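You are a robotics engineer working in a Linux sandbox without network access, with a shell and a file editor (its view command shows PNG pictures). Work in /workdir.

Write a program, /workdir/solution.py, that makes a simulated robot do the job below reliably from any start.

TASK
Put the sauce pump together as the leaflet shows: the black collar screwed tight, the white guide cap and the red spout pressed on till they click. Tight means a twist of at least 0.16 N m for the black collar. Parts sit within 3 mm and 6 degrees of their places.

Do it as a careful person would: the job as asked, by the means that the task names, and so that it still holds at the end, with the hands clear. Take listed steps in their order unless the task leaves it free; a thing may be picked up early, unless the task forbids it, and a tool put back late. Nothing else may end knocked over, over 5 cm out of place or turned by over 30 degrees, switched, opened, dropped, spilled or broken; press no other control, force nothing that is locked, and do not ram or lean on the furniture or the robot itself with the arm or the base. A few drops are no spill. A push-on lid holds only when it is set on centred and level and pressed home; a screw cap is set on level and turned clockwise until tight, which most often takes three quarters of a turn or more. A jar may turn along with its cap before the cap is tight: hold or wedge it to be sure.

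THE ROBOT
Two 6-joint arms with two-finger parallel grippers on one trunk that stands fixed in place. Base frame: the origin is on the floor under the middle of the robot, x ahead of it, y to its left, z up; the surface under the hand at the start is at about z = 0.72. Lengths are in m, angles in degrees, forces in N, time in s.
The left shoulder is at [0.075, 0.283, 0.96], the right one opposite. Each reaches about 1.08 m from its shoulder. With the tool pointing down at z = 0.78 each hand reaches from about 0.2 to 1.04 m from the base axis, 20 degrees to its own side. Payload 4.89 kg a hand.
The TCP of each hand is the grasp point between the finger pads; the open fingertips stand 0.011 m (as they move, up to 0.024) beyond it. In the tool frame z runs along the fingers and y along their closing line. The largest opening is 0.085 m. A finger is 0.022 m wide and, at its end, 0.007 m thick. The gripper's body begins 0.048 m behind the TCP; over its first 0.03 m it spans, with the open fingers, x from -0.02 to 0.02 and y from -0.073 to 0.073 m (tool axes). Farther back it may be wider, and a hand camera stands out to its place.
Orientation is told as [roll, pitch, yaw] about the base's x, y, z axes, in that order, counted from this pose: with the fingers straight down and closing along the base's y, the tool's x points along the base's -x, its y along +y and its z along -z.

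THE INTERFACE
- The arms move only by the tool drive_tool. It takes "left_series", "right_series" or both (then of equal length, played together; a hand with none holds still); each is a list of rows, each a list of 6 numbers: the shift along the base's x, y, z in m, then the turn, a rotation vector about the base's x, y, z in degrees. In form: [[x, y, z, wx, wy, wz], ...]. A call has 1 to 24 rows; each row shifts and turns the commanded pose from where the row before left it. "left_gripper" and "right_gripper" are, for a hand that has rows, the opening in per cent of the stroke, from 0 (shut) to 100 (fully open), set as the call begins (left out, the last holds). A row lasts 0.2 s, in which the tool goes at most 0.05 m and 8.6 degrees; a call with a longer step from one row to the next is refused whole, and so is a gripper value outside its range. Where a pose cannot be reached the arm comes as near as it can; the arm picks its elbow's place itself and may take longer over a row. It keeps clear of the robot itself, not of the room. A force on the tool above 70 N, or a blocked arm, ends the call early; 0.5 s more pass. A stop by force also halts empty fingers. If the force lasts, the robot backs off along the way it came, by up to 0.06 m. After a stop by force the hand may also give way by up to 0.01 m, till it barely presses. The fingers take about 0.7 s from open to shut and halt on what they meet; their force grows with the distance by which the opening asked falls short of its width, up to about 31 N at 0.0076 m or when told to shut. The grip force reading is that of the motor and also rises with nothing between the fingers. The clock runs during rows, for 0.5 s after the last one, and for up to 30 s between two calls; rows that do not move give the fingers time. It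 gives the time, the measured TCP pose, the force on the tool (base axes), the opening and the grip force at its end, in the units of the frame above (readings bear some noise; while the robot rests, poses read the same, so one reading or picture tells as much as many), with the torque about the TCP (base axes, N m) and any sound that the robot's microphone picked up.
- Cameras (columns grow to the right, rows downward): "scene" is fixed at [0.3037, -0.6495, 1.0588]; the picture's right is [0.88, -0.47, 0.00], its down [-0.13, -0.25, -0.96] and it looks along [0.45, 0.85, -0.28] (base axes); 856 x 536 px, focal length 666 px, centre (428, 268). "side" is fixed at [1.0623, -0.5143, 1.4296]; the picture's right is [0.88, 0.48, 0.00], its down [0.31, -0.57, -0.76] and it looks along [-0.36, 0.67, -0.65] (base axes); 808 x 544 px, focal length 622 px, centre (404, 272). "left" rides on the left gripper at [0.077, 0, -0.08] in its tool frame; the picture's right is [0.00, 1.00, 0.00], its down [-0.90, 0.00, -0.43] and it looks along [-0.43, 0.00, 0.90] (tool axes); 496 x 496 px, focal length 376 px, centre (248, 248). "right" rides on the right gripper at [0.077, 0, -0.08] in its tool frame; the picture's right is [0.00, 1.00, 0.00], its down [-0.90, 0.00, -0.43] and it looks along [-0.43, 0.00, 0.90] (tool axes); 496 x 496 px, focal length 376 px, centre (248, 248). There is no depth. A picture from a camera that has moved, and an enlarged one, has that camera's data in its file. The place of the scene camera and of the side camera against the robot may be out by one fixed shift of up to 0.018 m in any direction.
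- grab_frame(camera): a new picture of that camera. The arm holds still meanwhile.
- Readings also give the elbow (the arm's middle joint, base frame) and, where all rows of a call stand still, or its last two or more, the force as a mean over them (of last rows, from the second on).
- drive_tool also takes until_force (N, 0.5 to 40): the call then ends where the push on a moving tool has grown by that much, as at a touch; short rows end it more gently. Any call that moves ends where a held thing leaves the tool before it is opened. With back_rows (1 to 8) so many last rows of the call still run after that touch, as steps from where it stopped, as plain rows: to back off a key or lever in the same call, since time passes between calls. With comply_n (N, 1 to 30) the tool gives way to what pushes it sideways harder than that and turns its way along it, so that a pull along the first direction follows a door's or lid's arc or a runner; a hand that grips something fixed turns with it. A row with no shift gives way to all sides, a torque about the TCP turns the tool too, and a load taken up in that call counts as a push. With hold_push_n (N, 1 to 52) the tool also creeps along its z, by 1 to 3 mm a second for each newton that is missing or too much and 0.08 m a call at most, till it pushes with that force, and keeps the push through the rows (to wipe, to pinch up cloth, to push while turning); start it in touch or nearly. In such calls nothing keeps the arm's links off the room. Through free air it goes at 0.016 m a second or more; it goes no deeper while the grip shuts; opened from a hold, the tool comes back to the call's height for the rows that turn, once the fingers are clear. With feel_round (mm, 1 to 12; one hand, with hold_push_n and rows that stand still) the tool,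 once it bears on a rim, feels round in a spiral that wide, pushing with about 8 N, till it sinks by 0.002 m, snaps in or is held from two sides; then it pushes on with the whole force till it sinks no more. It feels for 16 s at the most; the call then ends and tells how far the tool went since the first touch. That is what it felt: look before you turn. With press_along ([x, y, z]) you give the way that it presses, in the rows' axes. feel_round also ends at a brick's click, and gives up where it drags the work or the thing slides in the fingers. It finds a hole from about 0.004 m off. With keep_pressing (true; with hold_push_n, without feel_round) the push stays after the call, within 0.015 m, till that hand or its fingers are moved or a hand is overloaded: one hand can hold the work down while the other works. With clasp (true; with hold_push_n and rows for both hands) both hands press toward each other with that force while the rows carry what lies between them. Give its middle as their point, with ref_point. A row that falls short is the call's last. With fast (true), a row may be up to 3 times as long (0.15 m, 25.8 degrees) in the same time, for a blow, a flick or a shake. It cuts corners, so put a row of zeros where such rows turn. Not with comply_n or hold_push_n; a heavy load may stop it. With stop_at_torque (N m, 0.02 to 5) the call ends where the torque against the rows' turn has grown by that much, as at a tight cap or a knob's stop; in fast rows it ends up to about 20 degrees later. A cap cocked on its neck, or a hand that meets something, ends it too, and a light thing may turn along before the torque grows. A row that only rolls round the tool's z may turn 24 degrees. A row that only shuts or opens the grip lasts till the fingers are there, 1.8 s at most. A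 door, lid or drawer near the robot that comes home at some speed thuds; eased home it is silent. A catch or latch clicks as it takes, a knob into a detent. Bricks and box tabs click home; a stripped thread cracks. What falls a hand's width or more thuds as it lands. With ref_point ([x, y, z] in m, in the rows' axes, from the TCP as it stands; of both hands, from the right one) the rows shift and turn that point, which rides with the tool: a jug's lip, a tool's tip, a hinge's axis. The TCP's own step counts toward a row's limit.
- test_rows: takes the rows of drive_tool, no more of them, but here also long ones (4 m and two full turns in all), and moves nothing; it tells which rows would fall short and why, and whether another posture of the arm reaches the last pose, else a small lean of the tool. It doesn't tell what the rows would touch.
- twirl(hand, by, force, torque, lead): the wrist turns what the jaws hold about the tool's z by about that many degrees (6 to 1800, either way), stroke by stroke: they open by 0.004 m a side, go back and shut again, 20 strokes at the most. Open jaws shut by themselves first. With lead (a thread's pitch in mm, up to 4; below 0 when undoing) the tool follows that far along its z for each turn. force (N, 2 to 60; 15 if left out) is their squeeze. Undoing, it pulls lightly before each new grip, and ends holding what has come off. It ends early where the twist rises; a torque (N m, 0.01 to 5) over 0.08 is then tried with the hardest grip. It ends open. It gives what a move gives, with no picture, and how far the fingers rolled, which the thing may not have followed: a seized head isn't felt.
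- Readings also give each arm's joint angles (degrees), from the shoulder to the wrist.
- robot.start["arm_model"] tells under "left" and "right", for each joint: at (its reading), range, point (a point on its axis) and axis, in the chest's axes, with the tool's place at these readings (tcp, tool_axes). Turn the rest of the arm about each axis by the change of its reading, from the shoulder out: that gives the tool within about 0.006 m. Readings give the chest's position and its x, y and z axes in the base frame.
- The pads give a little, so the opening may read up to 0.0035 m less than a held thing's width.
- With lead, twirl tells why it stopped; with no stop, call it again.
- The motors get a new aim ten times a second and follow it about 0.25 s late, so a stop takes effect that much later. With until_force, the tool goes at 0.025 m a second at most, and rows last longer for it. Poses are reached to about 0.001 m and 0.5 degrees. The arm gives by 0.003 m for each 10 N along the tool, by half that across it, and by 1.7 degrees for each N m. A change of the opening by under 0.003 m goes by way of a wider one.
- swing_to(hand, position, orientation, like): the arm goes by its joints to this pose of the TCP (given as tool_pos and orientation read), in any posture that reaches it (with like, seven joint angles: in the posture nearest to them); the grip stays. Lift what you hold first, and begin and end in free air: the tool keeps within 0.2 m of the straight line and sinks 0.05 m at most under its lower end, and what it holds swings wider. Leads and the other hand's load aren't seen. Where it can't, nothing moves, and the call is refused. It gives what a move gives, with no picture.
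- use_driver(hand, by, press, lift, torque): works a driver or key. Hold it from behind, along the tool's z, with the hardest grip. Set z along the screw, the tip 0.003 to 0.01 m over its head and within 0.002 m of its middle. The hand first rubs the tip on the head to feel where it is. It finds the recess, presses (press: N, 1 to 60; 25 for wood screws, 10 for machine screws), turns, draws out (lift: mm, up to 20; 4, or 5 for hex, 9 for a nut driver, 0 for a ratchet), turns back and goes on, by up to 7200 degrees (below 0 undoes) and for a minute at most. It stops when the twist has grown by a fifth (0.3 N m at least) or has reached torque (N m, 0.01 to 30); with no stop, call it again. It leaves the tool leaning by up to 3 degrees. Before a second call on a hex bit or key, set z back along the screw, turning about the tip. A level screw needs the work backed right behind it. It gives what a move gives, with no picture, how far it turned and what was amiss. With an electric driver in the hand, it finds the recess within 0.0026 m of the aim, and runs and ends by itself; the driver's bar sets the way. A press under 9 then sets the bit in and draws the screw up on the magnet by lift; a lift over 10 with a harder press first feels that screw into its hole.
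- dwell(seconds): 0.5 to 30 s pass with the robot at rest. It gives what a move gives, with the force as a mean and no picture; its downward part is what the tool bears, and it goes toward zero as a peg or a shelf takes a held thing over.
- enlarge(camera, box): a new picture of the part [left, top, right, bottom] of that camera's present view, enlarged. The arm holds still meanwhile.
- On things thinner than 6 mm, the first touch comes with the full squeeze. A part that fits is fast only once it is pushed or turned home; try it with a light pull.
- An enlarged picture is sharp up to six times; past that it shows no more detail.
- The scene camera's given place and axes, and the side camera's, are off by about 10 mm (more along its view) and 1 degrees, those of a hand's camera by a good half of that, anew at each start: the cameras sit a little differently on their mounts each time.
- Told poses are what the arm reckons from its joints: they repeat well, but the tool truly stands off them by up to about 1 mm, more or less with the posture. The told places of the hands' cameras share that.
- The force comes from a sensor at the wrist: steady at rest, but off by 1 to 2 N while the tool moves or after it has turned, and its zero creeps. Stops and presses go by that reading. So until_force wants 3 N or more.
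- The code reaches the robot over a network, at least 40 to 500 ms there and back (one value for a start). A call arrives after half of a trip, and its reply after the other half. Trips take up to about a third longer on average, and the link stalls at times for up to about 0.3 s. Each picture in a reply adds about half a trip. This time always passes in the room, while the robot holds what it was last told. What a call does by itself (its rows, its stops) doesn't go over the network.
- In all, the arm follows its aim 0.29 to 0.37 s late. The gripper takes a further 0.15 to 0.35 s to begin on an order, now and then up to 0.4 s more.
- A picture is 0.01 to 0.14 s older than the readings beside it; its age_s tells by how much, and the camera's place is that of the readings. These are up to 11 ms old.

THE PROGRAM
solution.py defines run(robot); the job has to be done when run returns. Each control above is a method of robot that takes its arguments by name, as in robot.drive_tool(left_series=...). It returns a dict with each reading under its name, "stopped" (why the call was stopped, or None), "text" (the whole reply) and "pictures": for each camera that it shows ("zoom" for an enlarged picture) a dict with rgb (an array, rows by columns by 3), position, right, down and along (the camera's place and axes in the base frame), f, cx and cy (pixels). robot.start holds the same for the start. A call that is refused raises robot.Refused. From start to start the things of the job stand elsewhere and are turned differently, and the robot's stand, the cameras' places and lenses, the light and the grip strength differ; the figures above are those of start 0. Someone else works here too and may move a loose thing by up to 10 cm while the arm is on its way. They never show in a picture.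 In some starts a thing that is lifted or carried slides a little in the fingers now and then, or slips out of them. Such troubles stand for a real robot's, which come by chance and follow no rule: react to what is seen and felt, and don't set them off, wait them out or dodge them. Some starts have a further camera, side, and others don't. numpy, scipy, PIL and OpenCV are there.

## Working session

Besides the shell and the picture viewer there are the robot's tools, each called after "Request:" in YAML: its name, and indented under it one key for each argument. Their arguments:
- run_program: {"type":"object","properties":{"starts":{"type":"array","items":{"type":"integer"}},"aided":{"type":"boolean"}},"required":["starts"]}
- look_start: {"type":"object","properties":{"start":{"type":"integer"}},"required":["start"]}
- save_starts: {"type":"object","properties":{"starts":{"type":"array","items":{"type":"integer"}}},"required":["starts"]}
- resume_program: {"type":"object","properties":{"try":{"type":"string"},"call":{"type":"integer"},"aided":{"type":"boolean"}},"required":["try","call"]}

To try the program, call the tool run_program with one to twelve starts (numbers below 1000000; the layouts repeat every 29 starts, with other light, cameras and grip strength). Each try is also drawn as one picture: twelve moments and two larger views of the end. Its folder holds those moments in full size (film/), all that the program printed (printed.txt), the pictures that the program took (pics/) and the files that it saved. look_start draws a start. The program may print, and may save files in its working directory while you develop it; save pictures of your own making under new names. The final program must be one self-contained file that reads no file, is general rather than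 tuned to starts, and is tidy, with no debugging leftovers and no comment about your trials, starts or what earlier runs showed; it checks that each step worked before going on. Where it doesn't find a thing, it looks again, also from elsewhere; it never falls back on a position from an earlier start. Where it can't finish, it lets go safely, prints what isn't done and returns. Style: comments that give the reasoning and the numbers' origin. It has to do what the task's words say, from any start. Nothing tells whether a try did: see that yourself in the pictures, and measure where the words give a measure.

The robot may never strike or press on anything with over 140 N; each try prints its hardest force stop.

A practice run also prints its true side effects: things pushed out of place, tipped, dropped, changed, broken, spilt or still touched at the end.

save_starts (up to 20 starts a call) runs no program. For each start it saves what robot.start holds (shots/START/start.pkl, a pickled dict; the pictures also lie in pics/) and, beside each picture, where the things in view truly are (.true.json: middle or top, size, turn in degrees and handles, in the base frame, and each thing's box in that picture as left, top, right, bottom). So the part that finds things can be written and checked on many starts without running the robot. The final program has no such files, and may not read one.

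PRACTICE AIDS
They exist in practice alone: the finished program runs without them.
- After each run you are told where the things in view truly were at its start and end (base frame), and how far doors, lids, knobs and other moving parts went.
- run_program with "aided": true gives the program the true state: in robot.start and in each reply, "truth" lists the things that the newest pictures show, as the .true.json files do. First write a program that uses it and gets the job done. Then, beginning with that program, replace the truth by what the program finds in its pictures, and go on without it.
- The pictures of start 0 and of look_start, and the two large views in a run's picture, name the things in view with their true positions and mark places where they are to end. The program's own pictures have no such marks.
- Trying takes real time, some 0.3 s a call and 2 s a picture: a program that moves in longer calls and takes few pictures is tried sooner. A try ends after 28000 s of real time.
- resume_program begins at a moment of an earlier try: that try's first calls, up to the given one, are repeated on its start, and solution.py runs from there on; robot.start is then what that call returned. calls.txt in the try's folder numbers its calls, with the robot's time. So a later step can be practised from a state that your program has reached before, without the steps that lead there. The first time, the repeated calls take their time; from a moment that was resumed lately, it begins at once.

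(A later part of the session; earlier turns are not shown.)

```bash
cd /workdir; cat /tmp/tp_all.txt | cut -c1-260; for s in 58 60 61 62 65 67 69 70 72 74 76 77; do echo == $s; grep -E "DROPPED|LANDED" runs/032_start$s/log.txt | cut -c1-170; done
```

```text
0 lid:l0/1 barr:l0/1 coll:r0/4 l0/1 ball:r15/3 spri:l0/1 pist:l0/0 cap:l0/2 ring:r15/5 cup:l0/2 spou:l0/2  1662 37s
1 lid:l0/1 barr:l30/5 l15/2 coll:l15/6 l0/1 ball:l0/2 spri:l0/1 pist:l0/1 cap:l0/2 ring:l0/2 cup:l15/2 spou:l0/2  1414 47s
2 lid:l0/1 barr:l30/6 l0/1 coll:l0/1 ball:l15/5 spri:r60/9 l0/0 pist:l0/0 cap:l0/2 ring:l0/2 cup:l15/2 spou:r0/2  1607 91s
3 lid:l0/1 barr:l0/1 coll:r30/7 l0/1 ball:l0/1 spri:l15/2 pist:l0/0 cap:r0/5 l0/2 ring:l0/2 cup:l0/1 spou:l0/1  1652 160s
4 DRAG[-37. -19.] lid:l0/1 barr:l0/2 coll:l0/1 ball:l0/2 spri:l0/0 pist:r15/1 cap:r15/3 ring:l0/1 cup:l30/5 spou:l0/1  1512 64s
5 lid:l0/1 barr:l30/6 l0/1 coll:l0/1 ball:l0/2 spri:l0/0 pist:l0/0 cap:l0/2 ring:l0/2 cup:l0/1 spou:l15/4  1400 49s
6 lid:l0/1 barr:l30/5 l0/1 coll:l0/1 ball:l0/2 spri:l0/0 pist:l0/0 cap:l0/2 ring:l0/1 cup:l0/1 spou:l0/1  1335 90s
7 lid:l0/1 barr:l30/6 l0/1 coll:l0/1 ball:l0/2 spri:l0/0 pist:l0/0 cap:r15/3 ring:r15/3 cup:l30/3 spou:l0/2  1477 45s
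8 lid:l0/1 barr:l0/1 coll:l0/1 ball:l0/1 spri:l0/1 pist:l15/1 cap:l15/3 ring:l0/2 cup:l0/1 spou:r0/4 l0/1  1468 61s
9 DRAG[-38.  18.] lid:l0/1 barr:l15/2 coll:l0/1 ball:l0/2 spri:r15/2 pist:l15/1 cap:l15/3 ring:l0/3 cup:l30/5 spou:r15/3  1434 79s
10 lid:l0/2 barr:l0/1 coll:l0/1 ball:l0/1 spri:l0/0 pist:l15/1 cap:l0/2 ring:l0/1 cup:l45/5 spou:l0/1  1321 33s
11 lid:l0/1 barr:l15/2 coll:l0/1 ball:l0/2 spri:r0/3 l15/1 pist:l15/1 cap:r0/5 l15/3 ring:r15/6 l15/3 cup:l0/1 spou:l15/2  1777 29s
12 lid:l15/2 barr:l15/3 coll:l0/1 ball:l0/2 spri:l0/0 pist:l0/0 cap:l0/2 ring:l0/2 cup:l0/1 spou:l0/1  1328 24s
13 lid:l0/1 barr:l60/8 l0/1 coll:l0/1 ball:l0/2 spri:l0/0 pist:l0/0 cap:r30/7 l0/2 ring:l0/1 cup:l0/1 spou:l15/3  1540 34s
14 lid:l0/1 barr:l0/1 coll:l0/1 ball:l0/2 spri:l60/9 l0/0 pist:l120/15 HO(7s) l0/0 cap:l0/2 ring:l0/2 cup:l15/4 l0/1 spou:l0/1  1592 82s
15 lid:l0/1 barr:l15/4 coll:r0/1 ball:l0/2 spri:l0/0 pist:l0/0 cap:l0/2 ring:l0/2 cup:l15/2 spou:l0/2  1337 36s
16 lid:l0/2 barr:l0/1 coll:l0/1 ball:l15/3 spri:l0/1 pist:l0/0 cap:l0/2 ring:l0/2 cup:l45/6 l0/3 spou:l0/1  1364 60s
17 lid:l0/1 barr:l15/4 coll:r0/4 l0/1 ball:l0/2 spri:l0/0 pist:l0/0 cap:l15/3 ring:l0/1 cup:l0/2 spou:l0/2  1462 46s
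18 lid:l0/1 barr:l45/7 l0/1 coll:l0/1 ball:l0/1 spri:l0/0 pist:l0/0 cap:l0/2 ring:l15/3 cup:l15/3 spou:l0/1  1396 65s
19 lid:l0/1 barr:l15/2 coll:l0/1 ball:l0/1 spri:l0/0 pist:l0/0 cap:l0/2 ring:l15/3 cup:l15/3 spou:r0/2  1338 60s
== 58
#40 t114 DROPPED lid go 2 11 from [0.74 0.38 0.88]
#63 t167 LANDED lid ([0.718, 0.446, 0.742], 'tilt', 0, 'seen at', 63, 'rel pot', [-0.147, 0.239, 0.022]) found ([0.717, 0.445, 0.742], 1)
#100 t269 LANDED lid ([0.774, 0.31, 0.756], 'tilt', 13, 'seen at', 100, 'rel pot', [-0.052, 0.128, 0.036]) found ([0.775, 0.309, 0.743], 3)
#130 t347 LANDED lid ([0.774, 0.31, 0.756], 'tilt', 13, 'seen at', 130, 'rel pot', [-0.052, 0.128, 0.036]) found ([0.775, 0.31, 0.749], 7)
== 60
#40 t117 DROPPED lid go 3 14 from [0.84 0.33 0.88]
#62 t169 LANDED lid ([0.862, 0.426, 0.742], 'tilt', 0, 'seen at', 62, 'rel pot', [0.168, -0.302, 0.022]) found ([0.861, 0.426, 0.741], 0)
#135 t376 DROPPED barrel go 13 15 from [0.8  0.33 0.76]
#157 t431 LANDED barrel ([0.807, 0.317, 0.791], 'tilt', 0, 'seen at', 157, 'rel pot', [0.121, -0.19, 0.071]) found ([0.806, 0.317, 0.791], 0)
#337 t988 DROPPED piston go 8 11 from [0.74 0.1  0.93]
#359 t1040 LANDED piston ([0.499, -0.065, 0.737], 'tilt', 98, 'seen at', 359, 'rel pot', [0.02, 0.291, 0.017]) found ([0.501, -0.066, 0.738], 92)
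#457 t1294 DROPPED cup go 8 11 from [0.67 0.2  0.79]
#479 t1346 LANDED cup ([0.666, 0.188, 0.745], 'tilt', 0, 'seen at', 479, 'rel pot', [0.109, 0.0, 0.025]) found False
#502 t1417 DROPPED spout lower 11 37 from [0.73 0.1  0.93]
#524 t1470 LANDED spout ([0.719, 0.141, 0.885], 'tilt', 56, 'seen at', 524, 'rel pot', [0.042, -0.01, 0.166]) found False
#556 t1598 LANDED spout ([0.719, 0.141, 0.885], 'tilt', 56, 'seen at', 556, 'rel pot', [0.04, -0.01, 0.166]) found False
#588 t1729 LANDED spout ([0.719, 0.141, 0.885], 'tilt', 56, 'seen at', 588, 'rel pot', [0.039, -0.01, 0.166]) found False
== 61
#59 t146 DROPPED barrel go 8 13 from [0.88 0.26 0.9 ]
#79 t190 LANDED barrel ([0.889, 0.326, 0.789], 'tilt', 10, 'seen at', 79, 'rel pot', [-0.026, -0.088, 0.069]) found ([0.889, 0.326, 0.789], 9)
#139 t337 DROPPED collar lower 3 50 from [0.87 0.23 0.91]
#161 t385 LANDED collar ([0.872, 0.235, 0.853], 'tilt', 0, 'seen at', 161, 'rel pot', [-0.0, 0.001, 0.133]) found False
#253 t673 DROPPED piston go 3 13 from [0.72 0.08 0.89]
#275 t722 LANDED piston ([0.319, -0.04, 0.009], 'tilt', 98, 'seen at', 275, 'rel pot', [0.576, 0.222, -0.711]) found False
#307 t834 LANDED piston ([0.319, -0.04, 0.009], 'tilt', 98, 'seen at', 307, 'rel pot', [0.576, 0.223, -0.711]) found False
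#339 t944 LANDED piston ([0.319, -0.04, 0.009], 'tilt', 98, 'seen at', 339, 'rel pot', [0.576, 0.224, -0.711]) found False
== 62
#70 t211 DROPPED lid go 6 13 from [0.87 0.13 0.88]
#92 t259 LANDED lid ([0.903, 0.186, 0.74], 'tilt', 5, 'seen at', 92, 'rel pot', [0.024, -0.157, 0.02]) found ([0.902, 0.186, 0.74], 5)
#128 t340 DROPPED barrel go 4 11 from [0.81 0.12 0.9 ]
#148 t387 LANDED barrel ([0.805, 0.301, 0.739], 'tilt', 87, 'seen at', 148, 'rel pot', [0.174, -0.18, 0.019]) found ([0.804, 0.297, 0.739], 87)
#201 t523 DROPPED collar go 1 10 from [ 0.67 -0.05  0.88]
#223 t572 LANDED collar ([0.637, -0.056, 0.737], 'tilt', 0, 'seen at', 223, 'rel pot', [0.07, 0.2, 0.017]) found ([0.637, -0.056, 0.736], 0)
#382 t1057 DROPPED cup go 8 15 from [0.76 0.12 0.9 ]
#404 t1107 LANDED cup ([0.926, 0.193, 0.741], 'tilt', 16, 'seen at', 404, 'rel pot', [0.013, -0.177, 0.021]) found ([0.926, 0.193, 0.737], 179)
#440 t1192 DROPPED spout go 1 13 from [ 0.63 -0.14  0.89]
#462 t1243 LANDED spout ([0.559, -0.173, 0.738], 'tilt', 6, 'seen at', 462, 'rel pot', [0.053, 0.34, 0.018]) found ([0.559, -0.174, 0.739], 179)
== 65
#44 t111 DROPPED lid lower 5 33 from [0.8  0.05 0.85]
#66 t158 LANDED lid ([0.802, 0.045, 0.831], 'tilt', 0, 'seen at', 66, 'rel pot', [-0.002, -0.002, 0.112]) found False
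#172 t496 DROPPED spring go 2 10 from [0.74 0.15 0.9 ]
#194 t540 LANDED spring ([0.687, 0.199, 0.762], 'tilt', 0, 'seen at', 194, 'rel pot', [0.192, -0.001, 0.042]) found ([0.687, 0.198, 0.763], 2)
#282 t741 DROPPED ring lower 11 60 from [0.8  0.04 0.93]
#305 t787 LANDED ring ([0.801, 0.045, 0.882], 'tilt', 0, 'seen at', 305, 'rel pot', [-0.001, -0.001, 0.162]) found False
#323 t842 DROPPED cup go 2 13 from [0.94 0.19 0.87]
#345 t890 LANDED cup ([1.009, 0.222, 0.743], 'tilt', 0, 'seen at', 345, 'rel pot', [0.017, -0.273, 0.023]) found ([1.007, 0.221, 0.744], 1)
#386 t987 DROPPED spout lower 7 37 from [0.8  0.04 0.94]
#408 t1034 LANDED spout ([0.696, 0.17, 0.736], 'tilt', 177, 'seen at', 408, 'rel pot', [0.162, 0.01, 0.016]) found ([0.696, 0.169, 0.735], 178)
== 67
#107 t360 DROPPED barrel go 2 11 from [0.77 0.15 0.88]
#127 t413 LANDED barrel ([0.726, 0.197, 0.783], 'tilt', 0, 'seen at', 127, 'rel pot', [0.191, -0.018, 0.063]) found ([0.727, 0.197, 0.783], 0)
#164 t523 DROPPED collar go 6 13 from [ 0.77 -0.03  0.91]
#186 t580 LANDED collar ([0.679, -0.075, 0.737], 'tilt', 0, 'seen at', 186, 'rel pot', [0.029, 0.207, 0.017]) found ([0.679, -0.075, 0.736], 1)
#234 t818 DROPPED ball go 10 11 from [0.85 0.05 0.93]
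#257 t876 LANDED ball ([0.848, 0.049, 0.758], 'tilt', 25, 'seen at', 257, 'rel pot', [0.001, 0.0, 0.038]) found False
#364 t1174 DROPPED cup go 13 15 from [0.77 0.13 0.79]
#386 t1231 LANDED cup ([0.772, 0.128, 0.745], 'tilt', 0, 'seen at', 386, 'rel pot', [0.111, 0.001, 0.025]) found False
#405 t1301 DROPPED spout go 9 13 from [0.85 0.05 0.98]
#426 t1354 LANDED spout ([0.824, -0.015, 0.831], 'tilt', 18, 'seen at', 426, 'rel pot', [-0.028, 0.063, 0.111]) found False
#458 t1498 LANDED spout ([0.824, -0.015, 0.831], 'tilt', 18, 'seen at', 458, 'rel pot', [-0.029, 0.064, 0.111]) found ([0.961, 0.042, 0.733], 91)
#495 t1651 LANDED spout ([0.819, -0.021, 0.827], 'tilt', 25, 'seen at', 495, 'rel pot', [-0.029, 0.07, 0.107]) found False
== 69
#40 t112 DROPPED lid go 12 15 from [0.88 0.16 0.88]
#63 t166 LANDED lid ([0.874, 0.172, 0.839], 'tilt', 0, 'seen at', 63, 'rel pot', [0.024, 0.008, 0.119]) found False
#90 t247 LANDED lid ([0.874, 0.172, 0.839], 'tilt', 0, 'seen at', 90, 'rel pot', [0.024, 0.008, 0.119]) found False
#117 t327 LANDED lid ([0.874, 0.172, 0.839], 'tilt', 0, 'seen at', 117, 'rel pot', [0.024, 0.008, 0.119]) found False
== 70
#44 t117 DROPPED lid lower 8 33 from [0.85 0.1  0.84]
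#66 t165 LANDED lid ([0.845, 0.101, 0.831], 'tilt', 0, 'seen at', 66, 'rel pot', [0.001, -0.002, 0.111]) found False
#84 t216 DROPPED barrel go 3 8 from [0.87 0.11 0.9 ]
#104 t260 LANDED barrel ([0.949, 0.137, 0.79], 'tilt', 7, 'seen at', 104, 'rel pot', [-0.079, -0.077, 0.07]) found ([0.95, 0.139, 0.784], 4)
#176 t524 DROPPED ball lower 10 21 from [0.84 0.1  0.88]
#198 t571 LANDED ball ([0.844, 0.102, 0.758], 'tilt', 104, 'seen at', 198, 'rel pot', [0.001, -0.003, 0.037]) found ([0.89, -0.453, 0.728], 0)
#309 t805 DROPPED cup go 10 12 from [0.75 0.15 0.79]
#331 t854 LANDED cup ([0.745, 0.147, 0.745], 'tilt', 0, 'seen at', 331, 'rel pot', [0.109, -0.0, 0.025]) found False
#349 t904 DROPPED spout go 5 14 from [ 0.71 -0.03  0.93]
#371 t951 LANDED spout ([0.601, -0.019, 0.739], 'tilt', 176, 'seen at', 371, 'rel pot', [0.18, 0.208, 0.019]) found ([0.602, -0.018, 0.737], 177)
#408 t1056 LANDED spout ([0.677, -0.123, 0.741], 'tilt', 90, 'seen at', 408, 'rel pot', [0.055, 0.274, 0.021]) found ([0.676, -0.122, 0.741], 88)
== 72
#40 t122 DROPPED lid go 4 14 from [0.86 0.3  0.88]
#62 t175 LANDED lid ([0.875, 0.366, 0.742], 'tilt', 0, 'seen at', 62, 'rel pot', [0.012, 0.295, 0.022]) found ([0.875, 0.367, 0.745], 0)
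#102 t275 DROPPED barrel lower 9 72 from [0.75 0.1  0.86]
#124 t327 LANDED barrel ([0.75, 0.099, 0.807], 'tilt', 0, 'seen at', 124, 'rel pot', [0.0, 0.001, 0.086]) found False
#172 t550 DROPPED ball go 6 13 from [0.64 0.06 0.91]
#194 t604 LANDED ball ([0.62, 0.051, 0.736], 'tilt', 42, 'seen at', 194, 'rel pot', [-0.101, -0.095, 0.016]) found ([0.62, 0.052, 0.736], 0)
#231 t694 DROPPED spring go 5 24 from [ 0.46 -0.1   0.9 ]
#254 t749 LANDED spring ([0.351, -0.248, 0.011], 'tilt', 90, 'seen at', 254, 'rel pot', [-0.235, -0.473, -0.709]) found ([1.122, 0.688, 0.762], 3)
#283 t845 LANDED spring ([0.351, -0.248, 0.011], 'tilt', 90, 'seen at', 283, 'rel pot', [-0.233, -0.474, -0.709]) found ([1.155, 0.692, 0.761], 6)
#312 t942 LANDED spring ([0.351, -0.248, 0.011], 'tilt', 90, 'seen at', 312, 'rel pot', [-0.234, -0.473, -0.709]) found ([0.966, 0.672, 0.762], 2)
== 74
#63 t154 DROPPED barrel lower 6 72 from [0.79 0.08 0.87]
#85 t199 LANDED barrel ([0.793, 0.081, 0.807], 'tilt', 0, 'seen at', 85, 'rel pot', [0.001, -0.0, 0.088]) found False
#153 t442 DROPPED spring go 7 8 from [0.79 0.08 0.92]
#175 t486 LANDED spring ([0.792, 0.083, 0.794], 'tilt', 0, 'seen at', 175, 'rel pot', [-0.002, 0.0, 0.074]) found ([1.276, 0.623, 0.733], 93)
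#217 t575 DROPPED cap lower 11 61 from [0.79 0.08 0.93]
#239 t621 LANDED cap ([0.793, 0.082, 0.87], 'tilt', 0, 'seen at', 239, 'rel pot', [0.0, 0.0, 0.15]) found False
#353 t886 DROPPED cup lower 8 31 from [0.87 0.01 0.75]
#376 t933 LANDED cup ([0.871, 0.006, 0.745], 'tilt', 0, 'seen at', 376, 'rel pot', [0.109, -0.001, 0.026]) found False
#395 t994 DROPPED spout go 35 36 from [0.79 0.08 0.97]
#415 t1037 LANDED spout ([0.811, -0.004, 0.74], 'tilt', 174, 'seen at', 415, 'rel pot', [0.072, -0.05, 0.02]) found ([0.815, -0.008, 0.736], 178)
== 76
#44 t127 DROPPED lid lower 6 33 from [0.76 0.08 0.85]
#67 t185 LANDED lid ([0.765, 0.078, 0.831], 'tilt', 0, 'seen at', 67, 'rel pot', [0.003, -0.002, 0.111]) found False
#173 t556 DROPPED ball go 8 10 from [0.76 0.08 0.93]
#195 t610 LANDED ball ([1.151, 0.313, 0.728], 'tilt', 113, 'seen at', 195, 'rel pot', [0.097, -0.443, 0.008]) found ([1.148, 0.315, 0.728], 0)
#226 t708 LANDED ball ([1.151, 0.313, 0.728], 'tilt', 113, 'seen at', 226, 'rel pot', [0.101, -0.443, 0.008]) found ([1.148, 0.315, 0.728], 0)
#257 t811 LANDED ball ([1.151, 0.313, 0.728], 'tilt', 113, 'seen at', 257, 'rel pot', [0.099, -0.443, 0.008]) found ([1.148, 0.314, 0.728], 0)
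== 77
#64 t162 DROPPED barrel lower 2 72 from [0.62 0.14 0.88]
#84 t210 LANDED barrel ([0.621, 0.145, 0.807], 'tilt', 0, 'seen at', 84, 'rel pot', [-0.001, 0.0, 0.088]) found False
#102 t262 DROPPED collar go 4 13 from [ 0.57 -0.04  0.9 ]
#125 t316 LANDED collar ([0.545, -0.09, 0.737], 'tilt', 0, 'seen at', 125, 'rel pot', [0.1, -0.227, 0.017]) found ([0.545, -0.09, 0.737], 1)
#256 t712 DROPPED ring go 4 13 from [0.51 0.04 0.92]
#278 t762 LANDED ring ([0.454, -0.001, 0.735], 'tilt', 0, 'seen at', 278, 'rel pot', [-0.03, -0.219, 0.015]) found ([0.455, -0.001, 0.734], 1)
#315 t856 DROPPED cup go 5 10 from [0.72 0.07 0.87]
#337 t907 LANDED cup ([0.735, 0.138, 0.745], 'tilt', 0, 'seen at', 337, 'rel pot', [0.092, 0.07, 0.025]) found ([0.74, 0.142, 0.741], 94)
#393 t1086 DROPPED spout lower 2 37 from [0.62 0.14 0.96]
#416 t1138 LANDED spout ([0.692, 0.034, 0.74], 'tilt', 174, 'seen at', 416, 'rel pot', [0.127, -0.037, 0.021]) found ([0.695, 0.039, 0.737], 177)
#471 t1316 LANDED spout ([0.507, 0.002, 0.741], 'tilt', 0, 'seen at', 471, 'rel pot', [0.007, -0.183, 0.022]) found ([0.507, 0.002, 0.742], 0)
```

```bash
cd /workdir; echo == 58; awk '/#63 t167 LANDED/{f=1} f' runs/032_start58/log.txt | grep -vE "drive . [0-9]+ \{'(left|right)_gripper': 100" | cut -c1-230 | head -60; echo == 67;  grep -vE "drive . [0-9]+ \{'(left|right)_gripper': 100" runs/032_start67/log.txt | head -40 | cut -c1-330
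```

```text
== 58
#63 t167 LANDED lid ([0.718, 0.446, 0.742], 'tilt', 0, 'seen at', 63, 'rel pot', [-0.147, 0.239, 0.022]) found ([0.717, 0.445, 0.742], 1)
#64 t189     drive r 24  [0.45, -0.4059, 1.1095] F [0.8, 1.2, 0.5] T [-0.19, 0.13, -0.01] o 0.0853 
#65 t191     drive r 4  [0.42, -0.4202, 1.0989] F [0.8, 0.1, 0.5] T [-0.02, 0.11, 0.02] o 0.0853 
#67 t197 FIT f004 check lid share 0.40 moved [-1.3  1.3 -3.   1.2 -0.4  0.1] at [782.4 173.9 813.4] ERR [  64.3 -272.4   85.9] tilt 1 true 0 yaw -16.0 0.4s
#67 t197 FIT f005 check lid share 0.30 moved [-1.8  0.2 -1.3 -2.6  1.   0.1] at [781.9 172.8 823.1] ERR [  64.2 -272.5   95.6] tilt 3 true 0 yaw -16.1 0.5s
#67 t197 CHECK lid False
#71 t205 FIT f006 inspect lid share 0.90 moved [-0.1  0.   0.3 -0.5  0.8  0.1] at [717.5 444.9 727.9] ERR [-0.5 -1.1  0.4] tilt 0 true 0 yaw -0.1 0.7s
#71 t205 FIT f007 inspect lid share 0.90 moved [-0.  -0.  -0.1 -0.   0.   0. ] at [717.5 444.9 727.9] ERR [-0.5 -1.1  0.4] tilt 0 true 0 yaw -0.1 0.5s
#71 t205 PLAN lid ('left', 'cost 0.8 lean 0', 0.058, True) 0.2s
#72 t208     drive l 2 {'left_gripper': 68.2} [0.7171, 0.4443, 0.8228] F [0.2, -1.0, -0.1] T [0.18, 0.03, 0.01] o 0.0583 
#73 t208 FIT f008 pick lid share 0.84 moved [ 0.4  0.1 -0.4 -0.   0.   0. ] at [717.9 445.  727.5] ERR [-0.1 -1.  -0. ] tilt 0 true 0 yaw -0.1 0.3s
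#74 t210     drive l 1  [0.718, 0.4446, 0.8077] F [0.7, -1.5, 0.2] T [0.25, 0.11, 0.01] o 0.0583 
#75 t213     drive l 9 {'until_force': 5} [0.7185, 0.4449, 0.7626] F [-0.1, 0.1, 0.1] T [-0.03, -0.02, -0.03] o 0.0583 
#76 t214     drive l 1 {'left_gripper': 40.0} [0.7185, 0.4449, 0.7626] F [0.1, 0.7, 0.0] T [0.01, -0.13, 0.01] o 0.0421 
#77 t216     drive l 3  [0.7181, 0.4445, 0.7815] F [-0.2, 0.0, -2.9] T [0.0, -0.05, -0.01] o 0.0421 
#78 t219     drive l 12  [0.7767, 0.28, 0.9147] F [-0.7, 0.4, -0.5] T [-0.07, -0.13, -0.02] o 0.0324 {'stopped': 'stopped in row 10 (left hand): the held thing left the tool; the commanded pose is now the measured one'}
#78 t219 PRINT lid: the lid slipped out of the fingers
#79 t220     drive l 1 {'left_gripper': 47.5} [0.7766, 0.2838, 0.9152] F [0.0, 0.2, -0.2] T [-0.05, -0.02, -0.02] o 0.0408 
#80 t222     drive l 6  [0.7763, 0.2799, 1.0001] F [-0.3, 0.2, -0.4] T [-0.02, -0.05, -0.03] o 0.0408 
#92 t254     drive l 22  [0.4198, 0.4205, 1.1003] F [1.3, -0.9, -0.4] T [0.18, 0.2, 0.01] o 0.0853 
#100 t269 SURVEY 10s {'parts board': [-3, -1, 0], 'lid board': [-1, -2, 0], 'pot': [-1, -2, 0], 'lid': [1, -1, -13], 'barrel': [-1, -1, -1], 'collar': [-3, -1, 1], 'ball': [-3, -1, 0], 'spring': [0, -1, 0], 'piston': [0, -1, 0], '
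#100 t269 LANDED lid ([0.774, 0.31, 0.756], 'tilt', 13, 'seen at', 100, 'rel pot', [-0.052, 0.128, 0.036]) found ([0.775, 0.309, 0.743], 3)
#101 t284     drive r 24  [0.4401, -0.4129, 1.1057] F [0.8, -0.1, 0.4] T [-0.01, 0.12, 0.0] o 0.0853 
#102 t285     drive r 3  [0.4199, -0.42, 1.099] F [-0.6, 0.0, 0.8] T [-0.01, -0.1, 0.01] o 0.0853 
#104 t289 FIT f009 check lid share 0.39 moved [ 5.8 -0.9 -3.2  1.  -0.1  0. ] at [789.4 171.5 813.2] ERR [  15.4 -138.7   71.7] tilt 1 true 13 yaw -10.1 0.4s
#104 t289 FIT f010 check lid share 0.38 moved [ 9.1  6.  -5.2  1.3 -0.4 -0. ] at [792.7 178.4 819.2] ERR [  18.6 -132.    77.7] tilt 1 true 13 yaw -10.1 0.5s
#104 t289 CHECK lid False
#108 t295 FIT f011 inspect lid share 0.46 moved [ 2.2 -0.5  9.6  0.6 -9.7  0.2] at [778.4 308.7 738.3] ERR [ 1.3 -2.  -3.5] tilt 12 true 13 yaw 0.2 0.7s
#108 t295 PRINT lid: the lid is not where it was expected
#110 t300     drive l 7  [0.7297, 0.3249, 1.0004] F [-0.7, 0.3, -0.5] T [-0.02, -0.11, 0.02] o 0.0853 
#122 t332     drive l 22  [0.4202, 0.4197, 1.0997] F [1.3, -1.0, -0.2] T [0.19, 0.21, 0.01] o 0.0853 
#130 t347 SURVEY 11s {'parts board': [-2, -1, 0], 'lid board': [-1, -2, 0], 'pot': [-1, -2, 0], 'lid': [1, 0, -7], 'barrel': [0, -1, 0], 'collar': [-2, -1, 2], 'ball': [-3, -1, 0], 'spring': [-1, -1, 0], 'piston': [0, -1, 1], 'cap
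#130 t347 LANDED lid ([0.774, 0.31, 0.756], 'tilt', 13, 'seen at', 130, 'rel pot', [-0.052, 0.128, 0.036]) found ([0.775, 0.31, 0.749], 7)
Traceback (most recent call last):
  File "solution.py", line 2124, in run
    try: job.work()
         ~~~~~~~~^^
  File "solution.py", line 2023, in work
    if name not in self.fitted and not self.persist(name, self.fit_part, name):
                                       ~~~~~~~~~~~~^^^^^^^^^^^^^^^^^^^^^^^^^^^
  File "solution.py", line 1999, in persist
    self.survey()
    ~~~~~~~~~~~^^
  File "solution.py", line 2153, in survey
    if DROP['count']>=3: raise SystemError('gave up on '+n)
                         ^^^^^^^^^^^^^^^^^^^^^^^^^^^^^^^^^^
SystemError: gave up on lid
#130 t347 PRINT CRASH SystemError('gave up on lid')
== 67
#4 t0 CAL [0.97, 0.97]
#4 t0 DROPS {np.str_('spout'): 'carry', np.str_('collar'): 'carry', np.str_('ball'): 'carry', np.str_('cup'): 'carry', np.str_('barrel'): 'carry'}
#5 t17     drive r 8  [0.4204, -0.42, 1.1] F [0.1, 0.1, -0.7] T [-0.01, 0.03, -0.01] o 0.0851 
#17 t50     drive l 22  [0.4202, 0.4195, 1.0993] F [0.7, 0.2, 0.5] T [-0.02, 0.09, 0.01] o 0.0851 
#25 t68 SURVEY 24s {'parts board': [0, 0, 0], 'lid board': [1, 1, 0], 'pot': [0, 0, 0], 'lid': [0, 0, 2], 'barrel': [0, 0, 0], 'collar': [0, 0, -1], 'ball': [1, 0, 0], 'spring': [0, -1, 0], 'piston': [-1, 0, 0], 'cap': [1, 0, -1], 'ring': [1, -1, -1], 'cup': [0, 0, 1], 'spout': [-1, -1, 0]}
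#26 t101     drive r 24  [0.4454, -0.4098, 1.1092] F [-1.3, 0.0, 0.2] T [0.01, -0.18, -0.04] o 0.0851 
#27 t103     drive r 3  [0.4196, -0.4195, 1.1002] F [0.2, 0.5, 0.5] T [-0.06, 0.03, 0.0] o 0.0851 
#27 t103 PRINT looking round: the left arm has no free way
#30 t114     drive l 5  [0.4201, 0.4197, 1.0992] F [0.2, -0.2, 0.6] T [0.03, 0.03, -0.01] o 0.0851 
#38 t132 SURVEY 18s {'parts board': [-1, 0, 0], 'lid board': [-1, -1, 0], 'pot': [-1, -1, 0], 'lid': [0, -3, 2], 'barrel': [0, -1, 0], 'collar': [0, 0, -1], 'ball': [0, 0, 0], 'spring': [0, 0, 0], 'piston': [-1, -1, 0], 'cap': [1, 0, -1], 'ring': [0, -1, 0], 'cup': [0, -1, 0], 'spout': [-1, -1, 0]}
#39 t157     drive r 24  [0.451, -0.4063, 1.1095] F [-0.6, -0.3, 1.0] T [0.04, -0.1, -0.07] o 0.0851 
#40 t158     drive r 4  [0.4202, -0.4202, 1.1] F [-0.7, 0.2, -0.3] T [-0.02, -0.09, -0.02] o 0.0851 
#40 t158 PRINT looking round: the left arm has no free way
#43 t169     drive l 4  [0.4204, 0.4194, 1.0994] F [0.3, -0.1, 0.5] T [0.01, 0.05, 0.0] o 0.0851 
#51 t186 SURVEY 18s {'parts board': [-1, 0, 0], 'lid board': [1, 0, 0], 'pot': [-1, -2, 0], 'lid': [-1, 0, 2], 'barrel': [0, 0, 0], 'collar': [0, 0, -1], 'ball': [0, 0, 0], 'spring': [1, -1, 0], 'piston': [-1, 0, 0], 'cap': [1, 0, -1], 'ring': [0, -2, 0], 'cup': [-10, 3, 11], 'spout': [-1, -1, 0]}
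#52 t210     drive r 24  [0.4398, -0.4126, 1.1061] F [-0.8, 0.2, -0.1] T [-0.02, -0.13, -0.05] o 0.0851 
#53 t212     drive r 3  [0.4196, -0.4198, 1.0993] F [-1.1, 0.5, -1.2] T [-0.05, -0.15, 0.0] o 0.0851 
#53 t212 PRINT looking round: the left arm has no free way
#56 t222     drive l 5  [0.4202, 0.4201, 1.0997] F [0.9, 0.4, 0.3] T [-0.04, 0.14, 0.0] o 0.0851 
#64 t240 SURVEY 23s {'parts board': [-1, 0, 0], 'lid board': [-1, -2, 0], 'pot': [-1, -1, 0], 'lid': [1, -4, 2], 'barrel': [0, -1, 0], 'collar': [0, 0, -1], 'ball': [0, 0, 0], 'spring': [1, 0, 1], 'piston': [-1, 0, 0], 'cap': [1, 0, -2], 'ring': [0, -2, 0], 'cup': None, 'spout': [-1, -1, 1]}
#65 t268     drive r 24  [0.4516, -0.4098, 1.112] F [0.1, 0.2, -0.2] T [-0.02, 0.02, -0.05] o 0.0851 
#66 t270     drive r 3  [0.4206, -0.4202, 1.1004] F [-0.5, 0.5, -0.5] T [-0.08, -0.06, -0.01] o 0.0851 
#67 t274     drive l 19 {'left_gripper': 29.4} [0.8293, 0.0578, 0.9278] F [-0.1, 2.7, 2.5] T [-0.4, 0.02, 0.01] o 0.0252 
#68 t274 FIT f001 measure_pot pot share 0.91 moved [1.2 2.4 0.2 0.  0.  0.4] at [885.3  32.6 720.2] ERR [-0.1  0.8  0.7] tilt 0 true 0 yaw 0.1 0.4s
#69 t277     drive l 2  [0.8304, 0.06, 0.858] F [0.0, 2.3, 2.6] T [-0.37, 0.03, 0.02] o 0.0252 
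#70 t279     drive l 7 {'until_force': 5} [0.8296, 0.0606, 0.8275] F [0.0, 0.1, 0.1] T [0.0, -0.01, -0.01] o 0.0252 
#71 t281     drive l 1 {'left_gripper': 0.0} [0.8303, 0.0595, 0.8278] F [2.8, -1.7, -0.3] T [-0.02, 0.04, 0.01] o 0.0039 
#72 t284     drive l 11  [0.7941, 0.0766, 0.8277] F [10.6, -5.4, -0.3] T [0.07, -0.14, -0.1] o 0.0039 
#73 t287     drive l 1 {'left_gripper': 29.4} [0.7941, 0.0765, 0.8277] F [0.2, -0.2, -0.2] T [0.05, 0.02, -0.01] o 0.0249 
#74 t289     drive l 7  [0.7914, 0.0775, 0.9279] F [0.1, -0.4, -0.2] T [0.06, 0.01, -0.02] o 0.0249 
#75 t289 FIT f002 measure_pot pot share 0.89 moved [-2.  -0.2  0.4  0.   0.  -0. ] at [848.7  49.  720.4] ERR [0.5 0.3 0.9] tilt 0 true 0 yaw -0.1 0.4s
#75 t289 DRAG
#79 t298 FIT f003 inspect lid share 0.75 moved [-0.2  3.4 -0.3 -1.   0.7  0.4] at [871.5 304.  728.8] ERR [0.5 0.  1.3] tilt 0 true 0 yaw 0.0 0.6s
#79 t298 FIT f004 inspect lid share 0.74 moved [ 0.   0.   0.8  0.   0.  -0. ] at [871.5 304.  728.8] ERR [0.5 0.  1.3] tilt 0 true 0 yaw 0.0 0.5s
#79 t298 PLAN lid ('left', 'cost 0.8 lean 0', 0.058, True) 0.1s
#80 t302     drive l 2 {'left_gripper': 68.2} [0.8719, 0.3045, 0.8248] F [0.8, -6.2, -5.9] T [0.92, 0.03, -0.04] o 0.0585 
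#81 t302 FIT f005 pick lid share 0.87 moved [ 0.  -0.6 -0.9 -0.  -0.  -0. ] at [871.5 303.4 727.8] ERR [ 0.5 -0.6  0.3] tilt 0 true 0 yaw -0.0 0.3s
#82 t306     drive l 1  [0.8717, 0.3034, 0.8075] F [0.2, -6.5, -6.1] T [0.97, -0.06, -0.04] o 0.0585 
#83 t308     drive l 9 {'until_force': 5} [0.8717, 0.3033, 0.7628] F [0.2, 0.4, 0.4] T [-0.07, 0.02, 0.0] o 0.0585 
#84 t311     drive l 1 {'left_gripper': 40.0} [0.8717, 0.3033, 0.763] F [-0.1, -0.1, 0.1] T [-0.02, 0.11, 0.01] o 0.0403 
```

```bash
cd /workdir; echo == 62;  grep -vE "drive . [0-9]+ \{'(left|right)_gripper': 100" runs/032_start62/log.txt | head -36 | cut -c1-230; echo == 69; awk '/#63 t166 LANDED/{f=1} f' runs/032_start69/log.txt | grep -vE "drive . [0-9]+ \{'(left|right)_gripper': 100" | cut -c1-230 | head -12
```

```text
== 62
#4 t0 CAL [0.85, 0.96]
#4 t0 DROPS {np.str_('barrel'): 'carry', np.str_('collar'): 'carry', np.str_('lid'): 'carry', np.str_('cup'): 'carry', np.str_('spout'): 'carry'}
#5 t14     drive r 9  [0.4197, -0.4196, 1.1004] F [-0.1, 0.2, -0.1] T [-0.02, 0.0, -0.01] o 0.0851 
#17 t43     drive l 22  [0.4204, 0.4197, 1.1005] F [0.1, -0.9, 0.3] T [0.12, 0.01, 0.01] o 0.0851 
#25 t58 SURVEY 27s {'parts board': [0, 0, 0], 'lid board': [-1, 1, 0], 'pot': [-1, 0, 0], 'lid': [0, -1, 0], 'barrel': [-1, -1, 0], 'collar': [0, 0, -1], 'ball': [1, 1, 0], 'spring': [0, -1, 0], 'piston': [0, 0, 0], 'cap': [0, -1,
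#26 t94     drive r 24  [0.4474, -0.4099, 1.109] F [-0.4, -0.2, 0.0] T [0.05, -0.01, -0.02] o 0.0851 
#27 t96     drive r 3  [0.4201, -0.4192, 1.0999] F [0.1, -0.5, -0.3] T [0.07, 0.04, 0.0] o 0.0851 
#28 t100     drive l 18 {'left_gripper': 29.4} [0.8167, 0.0543, 0.9287] F [0.8, 0.1, -1.3] T [-0.08, 0.01, -0.04] o 0.0256 
#29 t100 FIT f001 measure_pot pot share 0.86 moved [ 0.2 -0.1 -1.   0.  -0.   0. ] at [870.8  83.8 719. ] ERR [-0.3  0.2 -0.5] tilt 0 true 0 yaw -0.2 0.5s
#30 t102     drive l 2  [0.8167, 0.0547, 0.8588] F [0.6, -0.1, -0.5] T [-0.05, 0.0, -0.01] o 0.0256 
#31 t104     drive l 7 {'until_force': 5} [0.8163, 0.0547, 0.8281] F [-0.7, -0.2, -0.5] T [0.01, -0.12, 0.03] o 0.0256 
#32 t106     drive l 1 {'left_gripper': 0.0} [0.8163, 0.0547, 0.8281] F [0.0, -0.6, -1.0] T [0.05, -0.03, 0.02] o 0.0 
#33 t108     drive l 7  [0.8164, 0.0549, 0.9283] F [-0.1, 0.2, -1.4] T [-0.08, -0.08, -0.01] o 0.0 
#33 t108 PRINT looking round: the fingers missed the pot's wall
#34 t109     drive l 1 {'left_gripper': 9.4} [0.8164, 0.0549, 0.9284] F [-0.4, 0.4, -1.5] T [-0.12, -0.12, 0.0] o 0.008 
#35 t111     drive l 5  [0.8162, 0.0548, 1.0002] F [-0.6, 0.0, -0.9] T [-0.02, -0.12, 0.0] o 0.008 
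#47 t142     drive l 22  [0.4193, 0.42, 1.1007] F [-1.0, -0.1, -0.2] T [0.05, -0.1, 0.0] o 0.0848 
#55 t157 SURVEY 18s {'parts board': [-1, 0, 0], 'lid board': [-2, 1, 0], 'pot': [0, 0, 0], 'lid': [-1, -1, 0], 'barrel': [-1, 0, 1], 'collar': [0, 0, -1], 'ball': [0, 0, 0], 'spring': [1, -1, 0], 'piston': [-1, -1, 1], 'cap': [0, 
#56 t184     drive r 24  [0.4493, -0.4058, 1.1098] F [-0.1, 0.3, -0.5] T [-0.04, 0.02, 0.0] o 0.0851 
#57 t185     drive r 4  [0.4196, -0.4203, 1.1003] F [0.3, 0.3, -0.6] T [-0.03, 0.05, -0.02] o 0.0851 
#61 t194 FIT f002 inspect lid share 0.80 moved [0.3 0.3 0.2 0.2 0.8 0. ] at [952.7 353.7 727.9] ERR [-0.2 -0.2  0.4] tilt 0 true 0 yaw 0.3 0.6s
#61 t194 FIT f003 inspect lid share 0.78 moved [-0.  -0.1 -0.  -0.   0.   0.1] at [952.8 353.7 728. ] ERR [-0.2 -0.3  0.5] tilt 0 true 0 yaw 0.3 0.5s
#61 t194 PLAN lid ('left', 'cost 0.8 lean 0', 0.058, True) 0.1s
#62 t197     drive l 3 {'left_gripper': 68.2} [0.9531, 0.3533, 0.8238] F [-2.8, -1.6, 1.8] T [0.31, -0.26, 0.02] o 0.0579 
#63 t197 FIT f004 pick lid share 0.85 moved [ 0.2  0.4 -0.7  0.   0.  -0.1] at [953.  354.  727.3] ERR [-0.   0.  -0.2] tilt 0 true 0 yaw 0.2 0.3s
#64 t198     drive l 1  [0.9531, 0.3533, 0.8077] F [-2.0, -1.0, 1.4] T [0.23, -0.17, 0.03] o 0.0579 
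#65 t201     drive l 10 {'until_force': 5} [0.953, 0.3534, 0.7624] F [0.4, 0.2, -0.2] T [-0.04, 0.07, -0.01] o 0.0579 
#66 t204     drive l 1 {'left_gripper': 40.0} [0.953, 0.3535, 0.7625] F [-0.6, 0.2, 1.8] T [0.01, 0.27, -0.02] o 0.0419 
#67 t205     drive l 3  [0.9528, 0.3533, 0.7823] F [0.2, 0.0, -2.9] T [0.0, 0.03, -0.03] o 0.0419 
#68 t207     drive l 6  [0.9229, 0.2373, 0.9109] F [0.7, -0.4, -2.8] T [0.06, 0.1, -0.02] o 0.0419 
#69 t209     drive l 3 {'left_gripper': 58.8} [0.8732, 0.1291, 0.9143] F [0.3, -0.7, -0.1] T [0.09, 0.03, -0.01] o 0.0504 {'heard': 'thud'}
#70 t211     dwell l 0 {'seconds': 1} [0.8732, 0.1291, 0.9145] F [0.2, -0.3, -0.3] T [0.03, 0.03, 0.0] o 0.0504 
#70 t211 DROPPED lid go 6 13 from [0.87 0.13 0.88]
#70 t211 PRINT lid: the lid was let fall
#71 t212     drive l 1 {'left_gripper': 68.7} [0.8732, 0.1291, 0.9145] F [0.6, 0.1, -0.3] T [-0.02, 0.09, -0.01] o 0.0589 
#72 t214     drive l 6  [0.8732, 0.1288, 1.0004] F [0.1, -0.4, -0.8] T [0.05, 0.02, -0.04] o 0.0584 
== 69
#63 t166 LANDED lid ([0.874, 0.172, 0.839], 'tilt', 0, 'seen at', 63, 'rel pot', [0.024, 0.008, 0.119]) found False
#64 t186     drive r 24  [0.4499, -0.4066, 1.1094] F [-0.1, 0.1, -0.1] T [-0.04, -0.02, 0.03] o 0.0853 
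#65 t188     drive r 4  [0.4197, -0.4207, 1.0997] F [0.3, 0.3, 0.4] T [-0.06, 0.05, -0.01] o 0.0853 
#67 t194 FIT f004 check lid share 0.28 moved [-5.6  2.4  0.7 -0.2 -1.  -0.5] at [893.3 179.3 817.1] ERR [19.   7.3 -7.4] tilt 1 true 0 yaw -1.8 0.4s
#67 t194 FIT f005 check lid share 0.42 moved [-7.  -2.   3.4 -2.8  2.6 -0.4] at [891.9 174.8 827.8] ERR [18.5  3.5  3.3] tilt 4 true 0 yaw -1.8 0.5s
#67 t194 CHECK lid False
#67 t194 PRINT lid: the lid is nowhere to be seen
#69 t198     drive l 6  [0.8991, 0.1764, 0.9991] F [0.3, 0.8, -1.4] T [-0.14, 0.08, -0.03] o 0.0853 
#82 t232     drive l 22  [0.42, 0.4202, 1.101] F [4.5, -4.3, 0.8] T [0.69, 0.57, 0.02] o 0.0853 
#90 t247 SURVEY 13s {'parts board': [0, -1, 0], 'lid board': [1, 0, 0], 'pot': [1, 0, 0], 'lid': None, 'barrel': [1, 0, 0], 'collar': [0, -1, -1], 'ball': [1, 0, 0], 'spring': [2, -1, -1], 'piston': [0, -1, 0], 'cap': [1, -2, -1],
#90 t247 LANDED lid ([0.874, 0.172, 0.839], 'tilt', 0, 'seen at', 90, 'rel pot', [0.024, 0.008, 0.119]) found False
#91 t265     drive r 24  [0.4376, -0.415, 1.1063] F [0.2, 0.1, -0.3] T [-0.04, 0.03, 0.01] o 0.0853 
```

```bash
cd /workdir; grep -E "FIT.*(ball|barrel)|PRINT|SURVEY" runs/032_start60/log.txt | sed -E "s/\{'parts board.*'ball': ([^]]*\]|None).*/ball \1/" | cut -c1-200 | head -40; echo; grep -h -E "PRINT" runs/032_*/log.txt | grep -v "let fall" | cut -d' ' -f4- | sort | uniq -c
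```

```text
#25 t58 SURVEY 25s ball [2, 0, 0]
#40 t117 PRINT lid: the lid was let fall
#62 t169 SURVEY 13s ball [2, -1, 0]
#90 t249 FIT f011 inspect barrel share 0.74 moved [ 0.1 -0.1 -0.3 -0.1 -0.  -0. ] at [1073.1  360.3  718.7] ERR [-1.   0.3 -1.3] tilt 0 true 0 0.7s
#90 t249 FIT f012 inspect barrel share 0.74 moved [-0.  -0.  -1.3  0.  -0.  -0. ] at [1073.   360.3  718.7] ERR [-1.   0.3 -1.3] tilt 0 true 0 0.6s
#92 t254 FIT f013 pick barrel share 0.65 moved [-0.2 -0.1 -0.   0.  -0.   0. ] at [1072.9  360.2  718.7] ERR [-1.1  0.2 -1.3] tilt 0 true 0 0.3s
#97 t263 PRINT barrel: the fingers missed the barrel
#119 t318 SURVEY 12s ball [0, -1, 0]
#126 t352 FIT f014 inspect barrel share 0.76 moved [-0.4 -0.   0.1  0.   0.1  0. ] at [1072.9  359.8  719. ] ERR [-1.1 -0.2 -1. ] tilt 0 true 0 1.0s
#126 t352 FIT f015 inspect barrel share 0.76 moved [ 0.  -0.  -0.9  0.  -0.   0. ] at [1072.9  359.8  719.1] ERR [-1.1 -0.2 -0.9] tilt 0 true 0 0.8s
#128 t360 FIT f016 pick barrel share 0.83 moved [ 0.6  0.3  0.1  0.  -0.   0. ] at [1073.5  360.1  719.2] ERR [-0.5  0.1 -0.8] tilt 0 true 0 0.3s
#135 t376 PRINT barrel: the barrel was let fall
#157 t431 SURVEY 9s ball [1, 0, 0]
#163 t455 FIT f017 inspect barrel share 0.77 moved [ 0.1 -0.  -0.6  0.1 -0.  -0. ] at [805.6 317.4 727.3] ERR [-1.3  0.4 -0.7] tilt 0 true 0 0.8s
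#163 t455 FIT f018 inspect barrel share 0.79 moved [ 0.1 -0.  -0.7  0.   0.   0. ] at [805.8 317.3 727.3] ERR [-1.2  0.3 -0.7] tilt 0 true 0 0.6s
#165 t458 FIT f019 pick barrel share 0.73 moved [-0.1 -0.2 -0.3  0.   0.  -0. ] at [805.7 317.2 727. ] ERR [-1.3  0.2 -1. ] tilt 0 true 0 0.4s
#171 t471 FIT f020 measure_load barrel share 0.74 moved [ 0.1  0.1 -0.1  0.  -0.   0. ] at [737.9 101.9 901. ] ERR [-0.2 -0.  -1. ] tilt 0 true 0 0.6s
#179 t495 FIT f022 check barrel share 0.67 moved [-0.1 -0.   0.2  0.1  0.   0. ] at [736.  105.  742.8] ERR [-1.  -0.1 -1.2] tilt 0 true 0 0.7s
#192 t523 FIT f028 measure_pump barrel share 0.65 moved [ 0.3 -0.2 -0.4 -0.   0.   0. ] at [736.3 104.8 743.1] ERR [-0.7 -0.2 -0.9] tilt 0 true 0 0.6s
#213 t682 FIT f031 inspect ball share 0.38 moved [-1.8  0.4  0.   0.   0.   0. ] at [871.5 119.3 720. ] ERR [-0.5  0.3  0. ] tilt 0 true 144 0.2s
#213 t682 PRINT ball: the ball is not where it was expected
#235 t737 SURVEY 13s ball [-223, -367, 0]
#239 t756 FIT f032 inspect ball share 0.34 moved [-4.3  3.2  0.   0.   0.   0. ] at [ 645.  -244.5  720. ] ERR [-227.  -363.5    0. ] tilt 0 true 144 0.2s
#239 t756 PRINT ball: the ball is not where it was expected
#262 t811 SURVEY 9s ball [0, -1, 0]
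#266 t828 FIT f033 inspect ball share 0.40 moved [-0.7  1.1  0.   0.   0.   0. ] at [871.6 119.  720. ] ERR [-0.4 -0.   0. ] tilt 0 true 144 0.2s
#266 t828 FIT f034 inspect ball share 0.39 moved [0.  0.1 0.5 0.  0.  0. ] at [871.6 119.1 720. ] ERR [-0.4  0.1  0. ] tilt 0 true 144 0.2s
#268 t835 FIT f035 pick ball share 0.73 moved [ 1.8 -1.6  0.   0.   0.   0. ] at [873.4 117.5 720. ] ERR [ 1.4 -1.5  0. ] tilt 0 true 144 0.1s
#274 t846 FIT f036 measure_load ball share 0.70 moved [ 0.   0.5 -2.1 -0.  -0.  -0. ] at [735.7 105.2 922.4] ERR [-1.3 -0.8 -1.6] tilt 0 true 144 0.2s
#275 t846 FIT f037 measure_pump barrel share 0.72 moved [-0.4 -0.3 -0.4  0.  -0.   0. ] at [735.5 104.6 743.1] ERR [-0.5 -0.4 -0.9] tilt 0 true 0 0.4s
#278 t854 FIT f038 measure_load ball share 0.75 moved [ 0.6  0.8  1.1 -0.   0.   0. ] at [735.5 104.7 869.3] ERR [-0.4 -0.2 -0.7] tilt 0 true 144 0.2s
#315 t940 FIT f048 measure_pump barrel share 0.70 moved [ 0.2  0.2 -0.4  0.   0.   0. ] at [735.6 104.8 743.1] ERR [-0.4 -0.2 -0.9] tilt 0 true 0 0.6s
#337 t988 PRINT piston: the piston was let fall
#359 t1040 SURVEY 11s ball [0, 0, 0]
#396 t1144 FIT f063 measure_pump barrel share 0.66 moved [-0.   0.  -0.1  0.   0.   0. ] at [735.8 104.6 743.4] ERR [-0.2 -0.4 -0.6] tilt 0 true 0 0.5s
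#416 t1188 FIT f070 measure_pump barrel share 0.66 moved [-0.1  0.1 -0.   0.   0.   0. ] at [735.8 104.8 743.5] ERR [-0.2 -0.2 -0.5] tilt 0 true 0 0.5s
#457 t1294 PRINT cup: the cup was let fall
#479 t1346 SURVEY 15s ball [0, -1, 0]
#502 t1417 PRINT spout: the spout was let fall
#524 t1470 SURVEY 21s ball [2, -3, -1]

      1 CRASH SystemError('gave up on ball')
      2 CRASH SystemError('gave up on lid')
      1 CRASH SystemError('gave up on piston')
      2 CRASH SystemError('gave up on spout')
      1 CRASH SystemError('gave up on spring')
      5 The pump is put together.
      2 ball: no hand can get at the ball
      2 ball: the ball is not where it was expected
      1 barrel: the fingers missed the barrel
      1 lid: the lid is not where it was expected
      2 lid: the lid is nowhere to be seen
      1 lid: the lid slipped out of the fingers
      1 looking round: the fingers missed the pot's wall
      3 looking round: the left arm has no free way
      2 piston: the piston is nowhere to be seen
      1 spout: the spout has slid in the fingers
      4 spout: the spout is nowhere to be seen
      1 spout: the spout slipped out of the fingers
      2 spring: the spring is nowhere to be seen
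```

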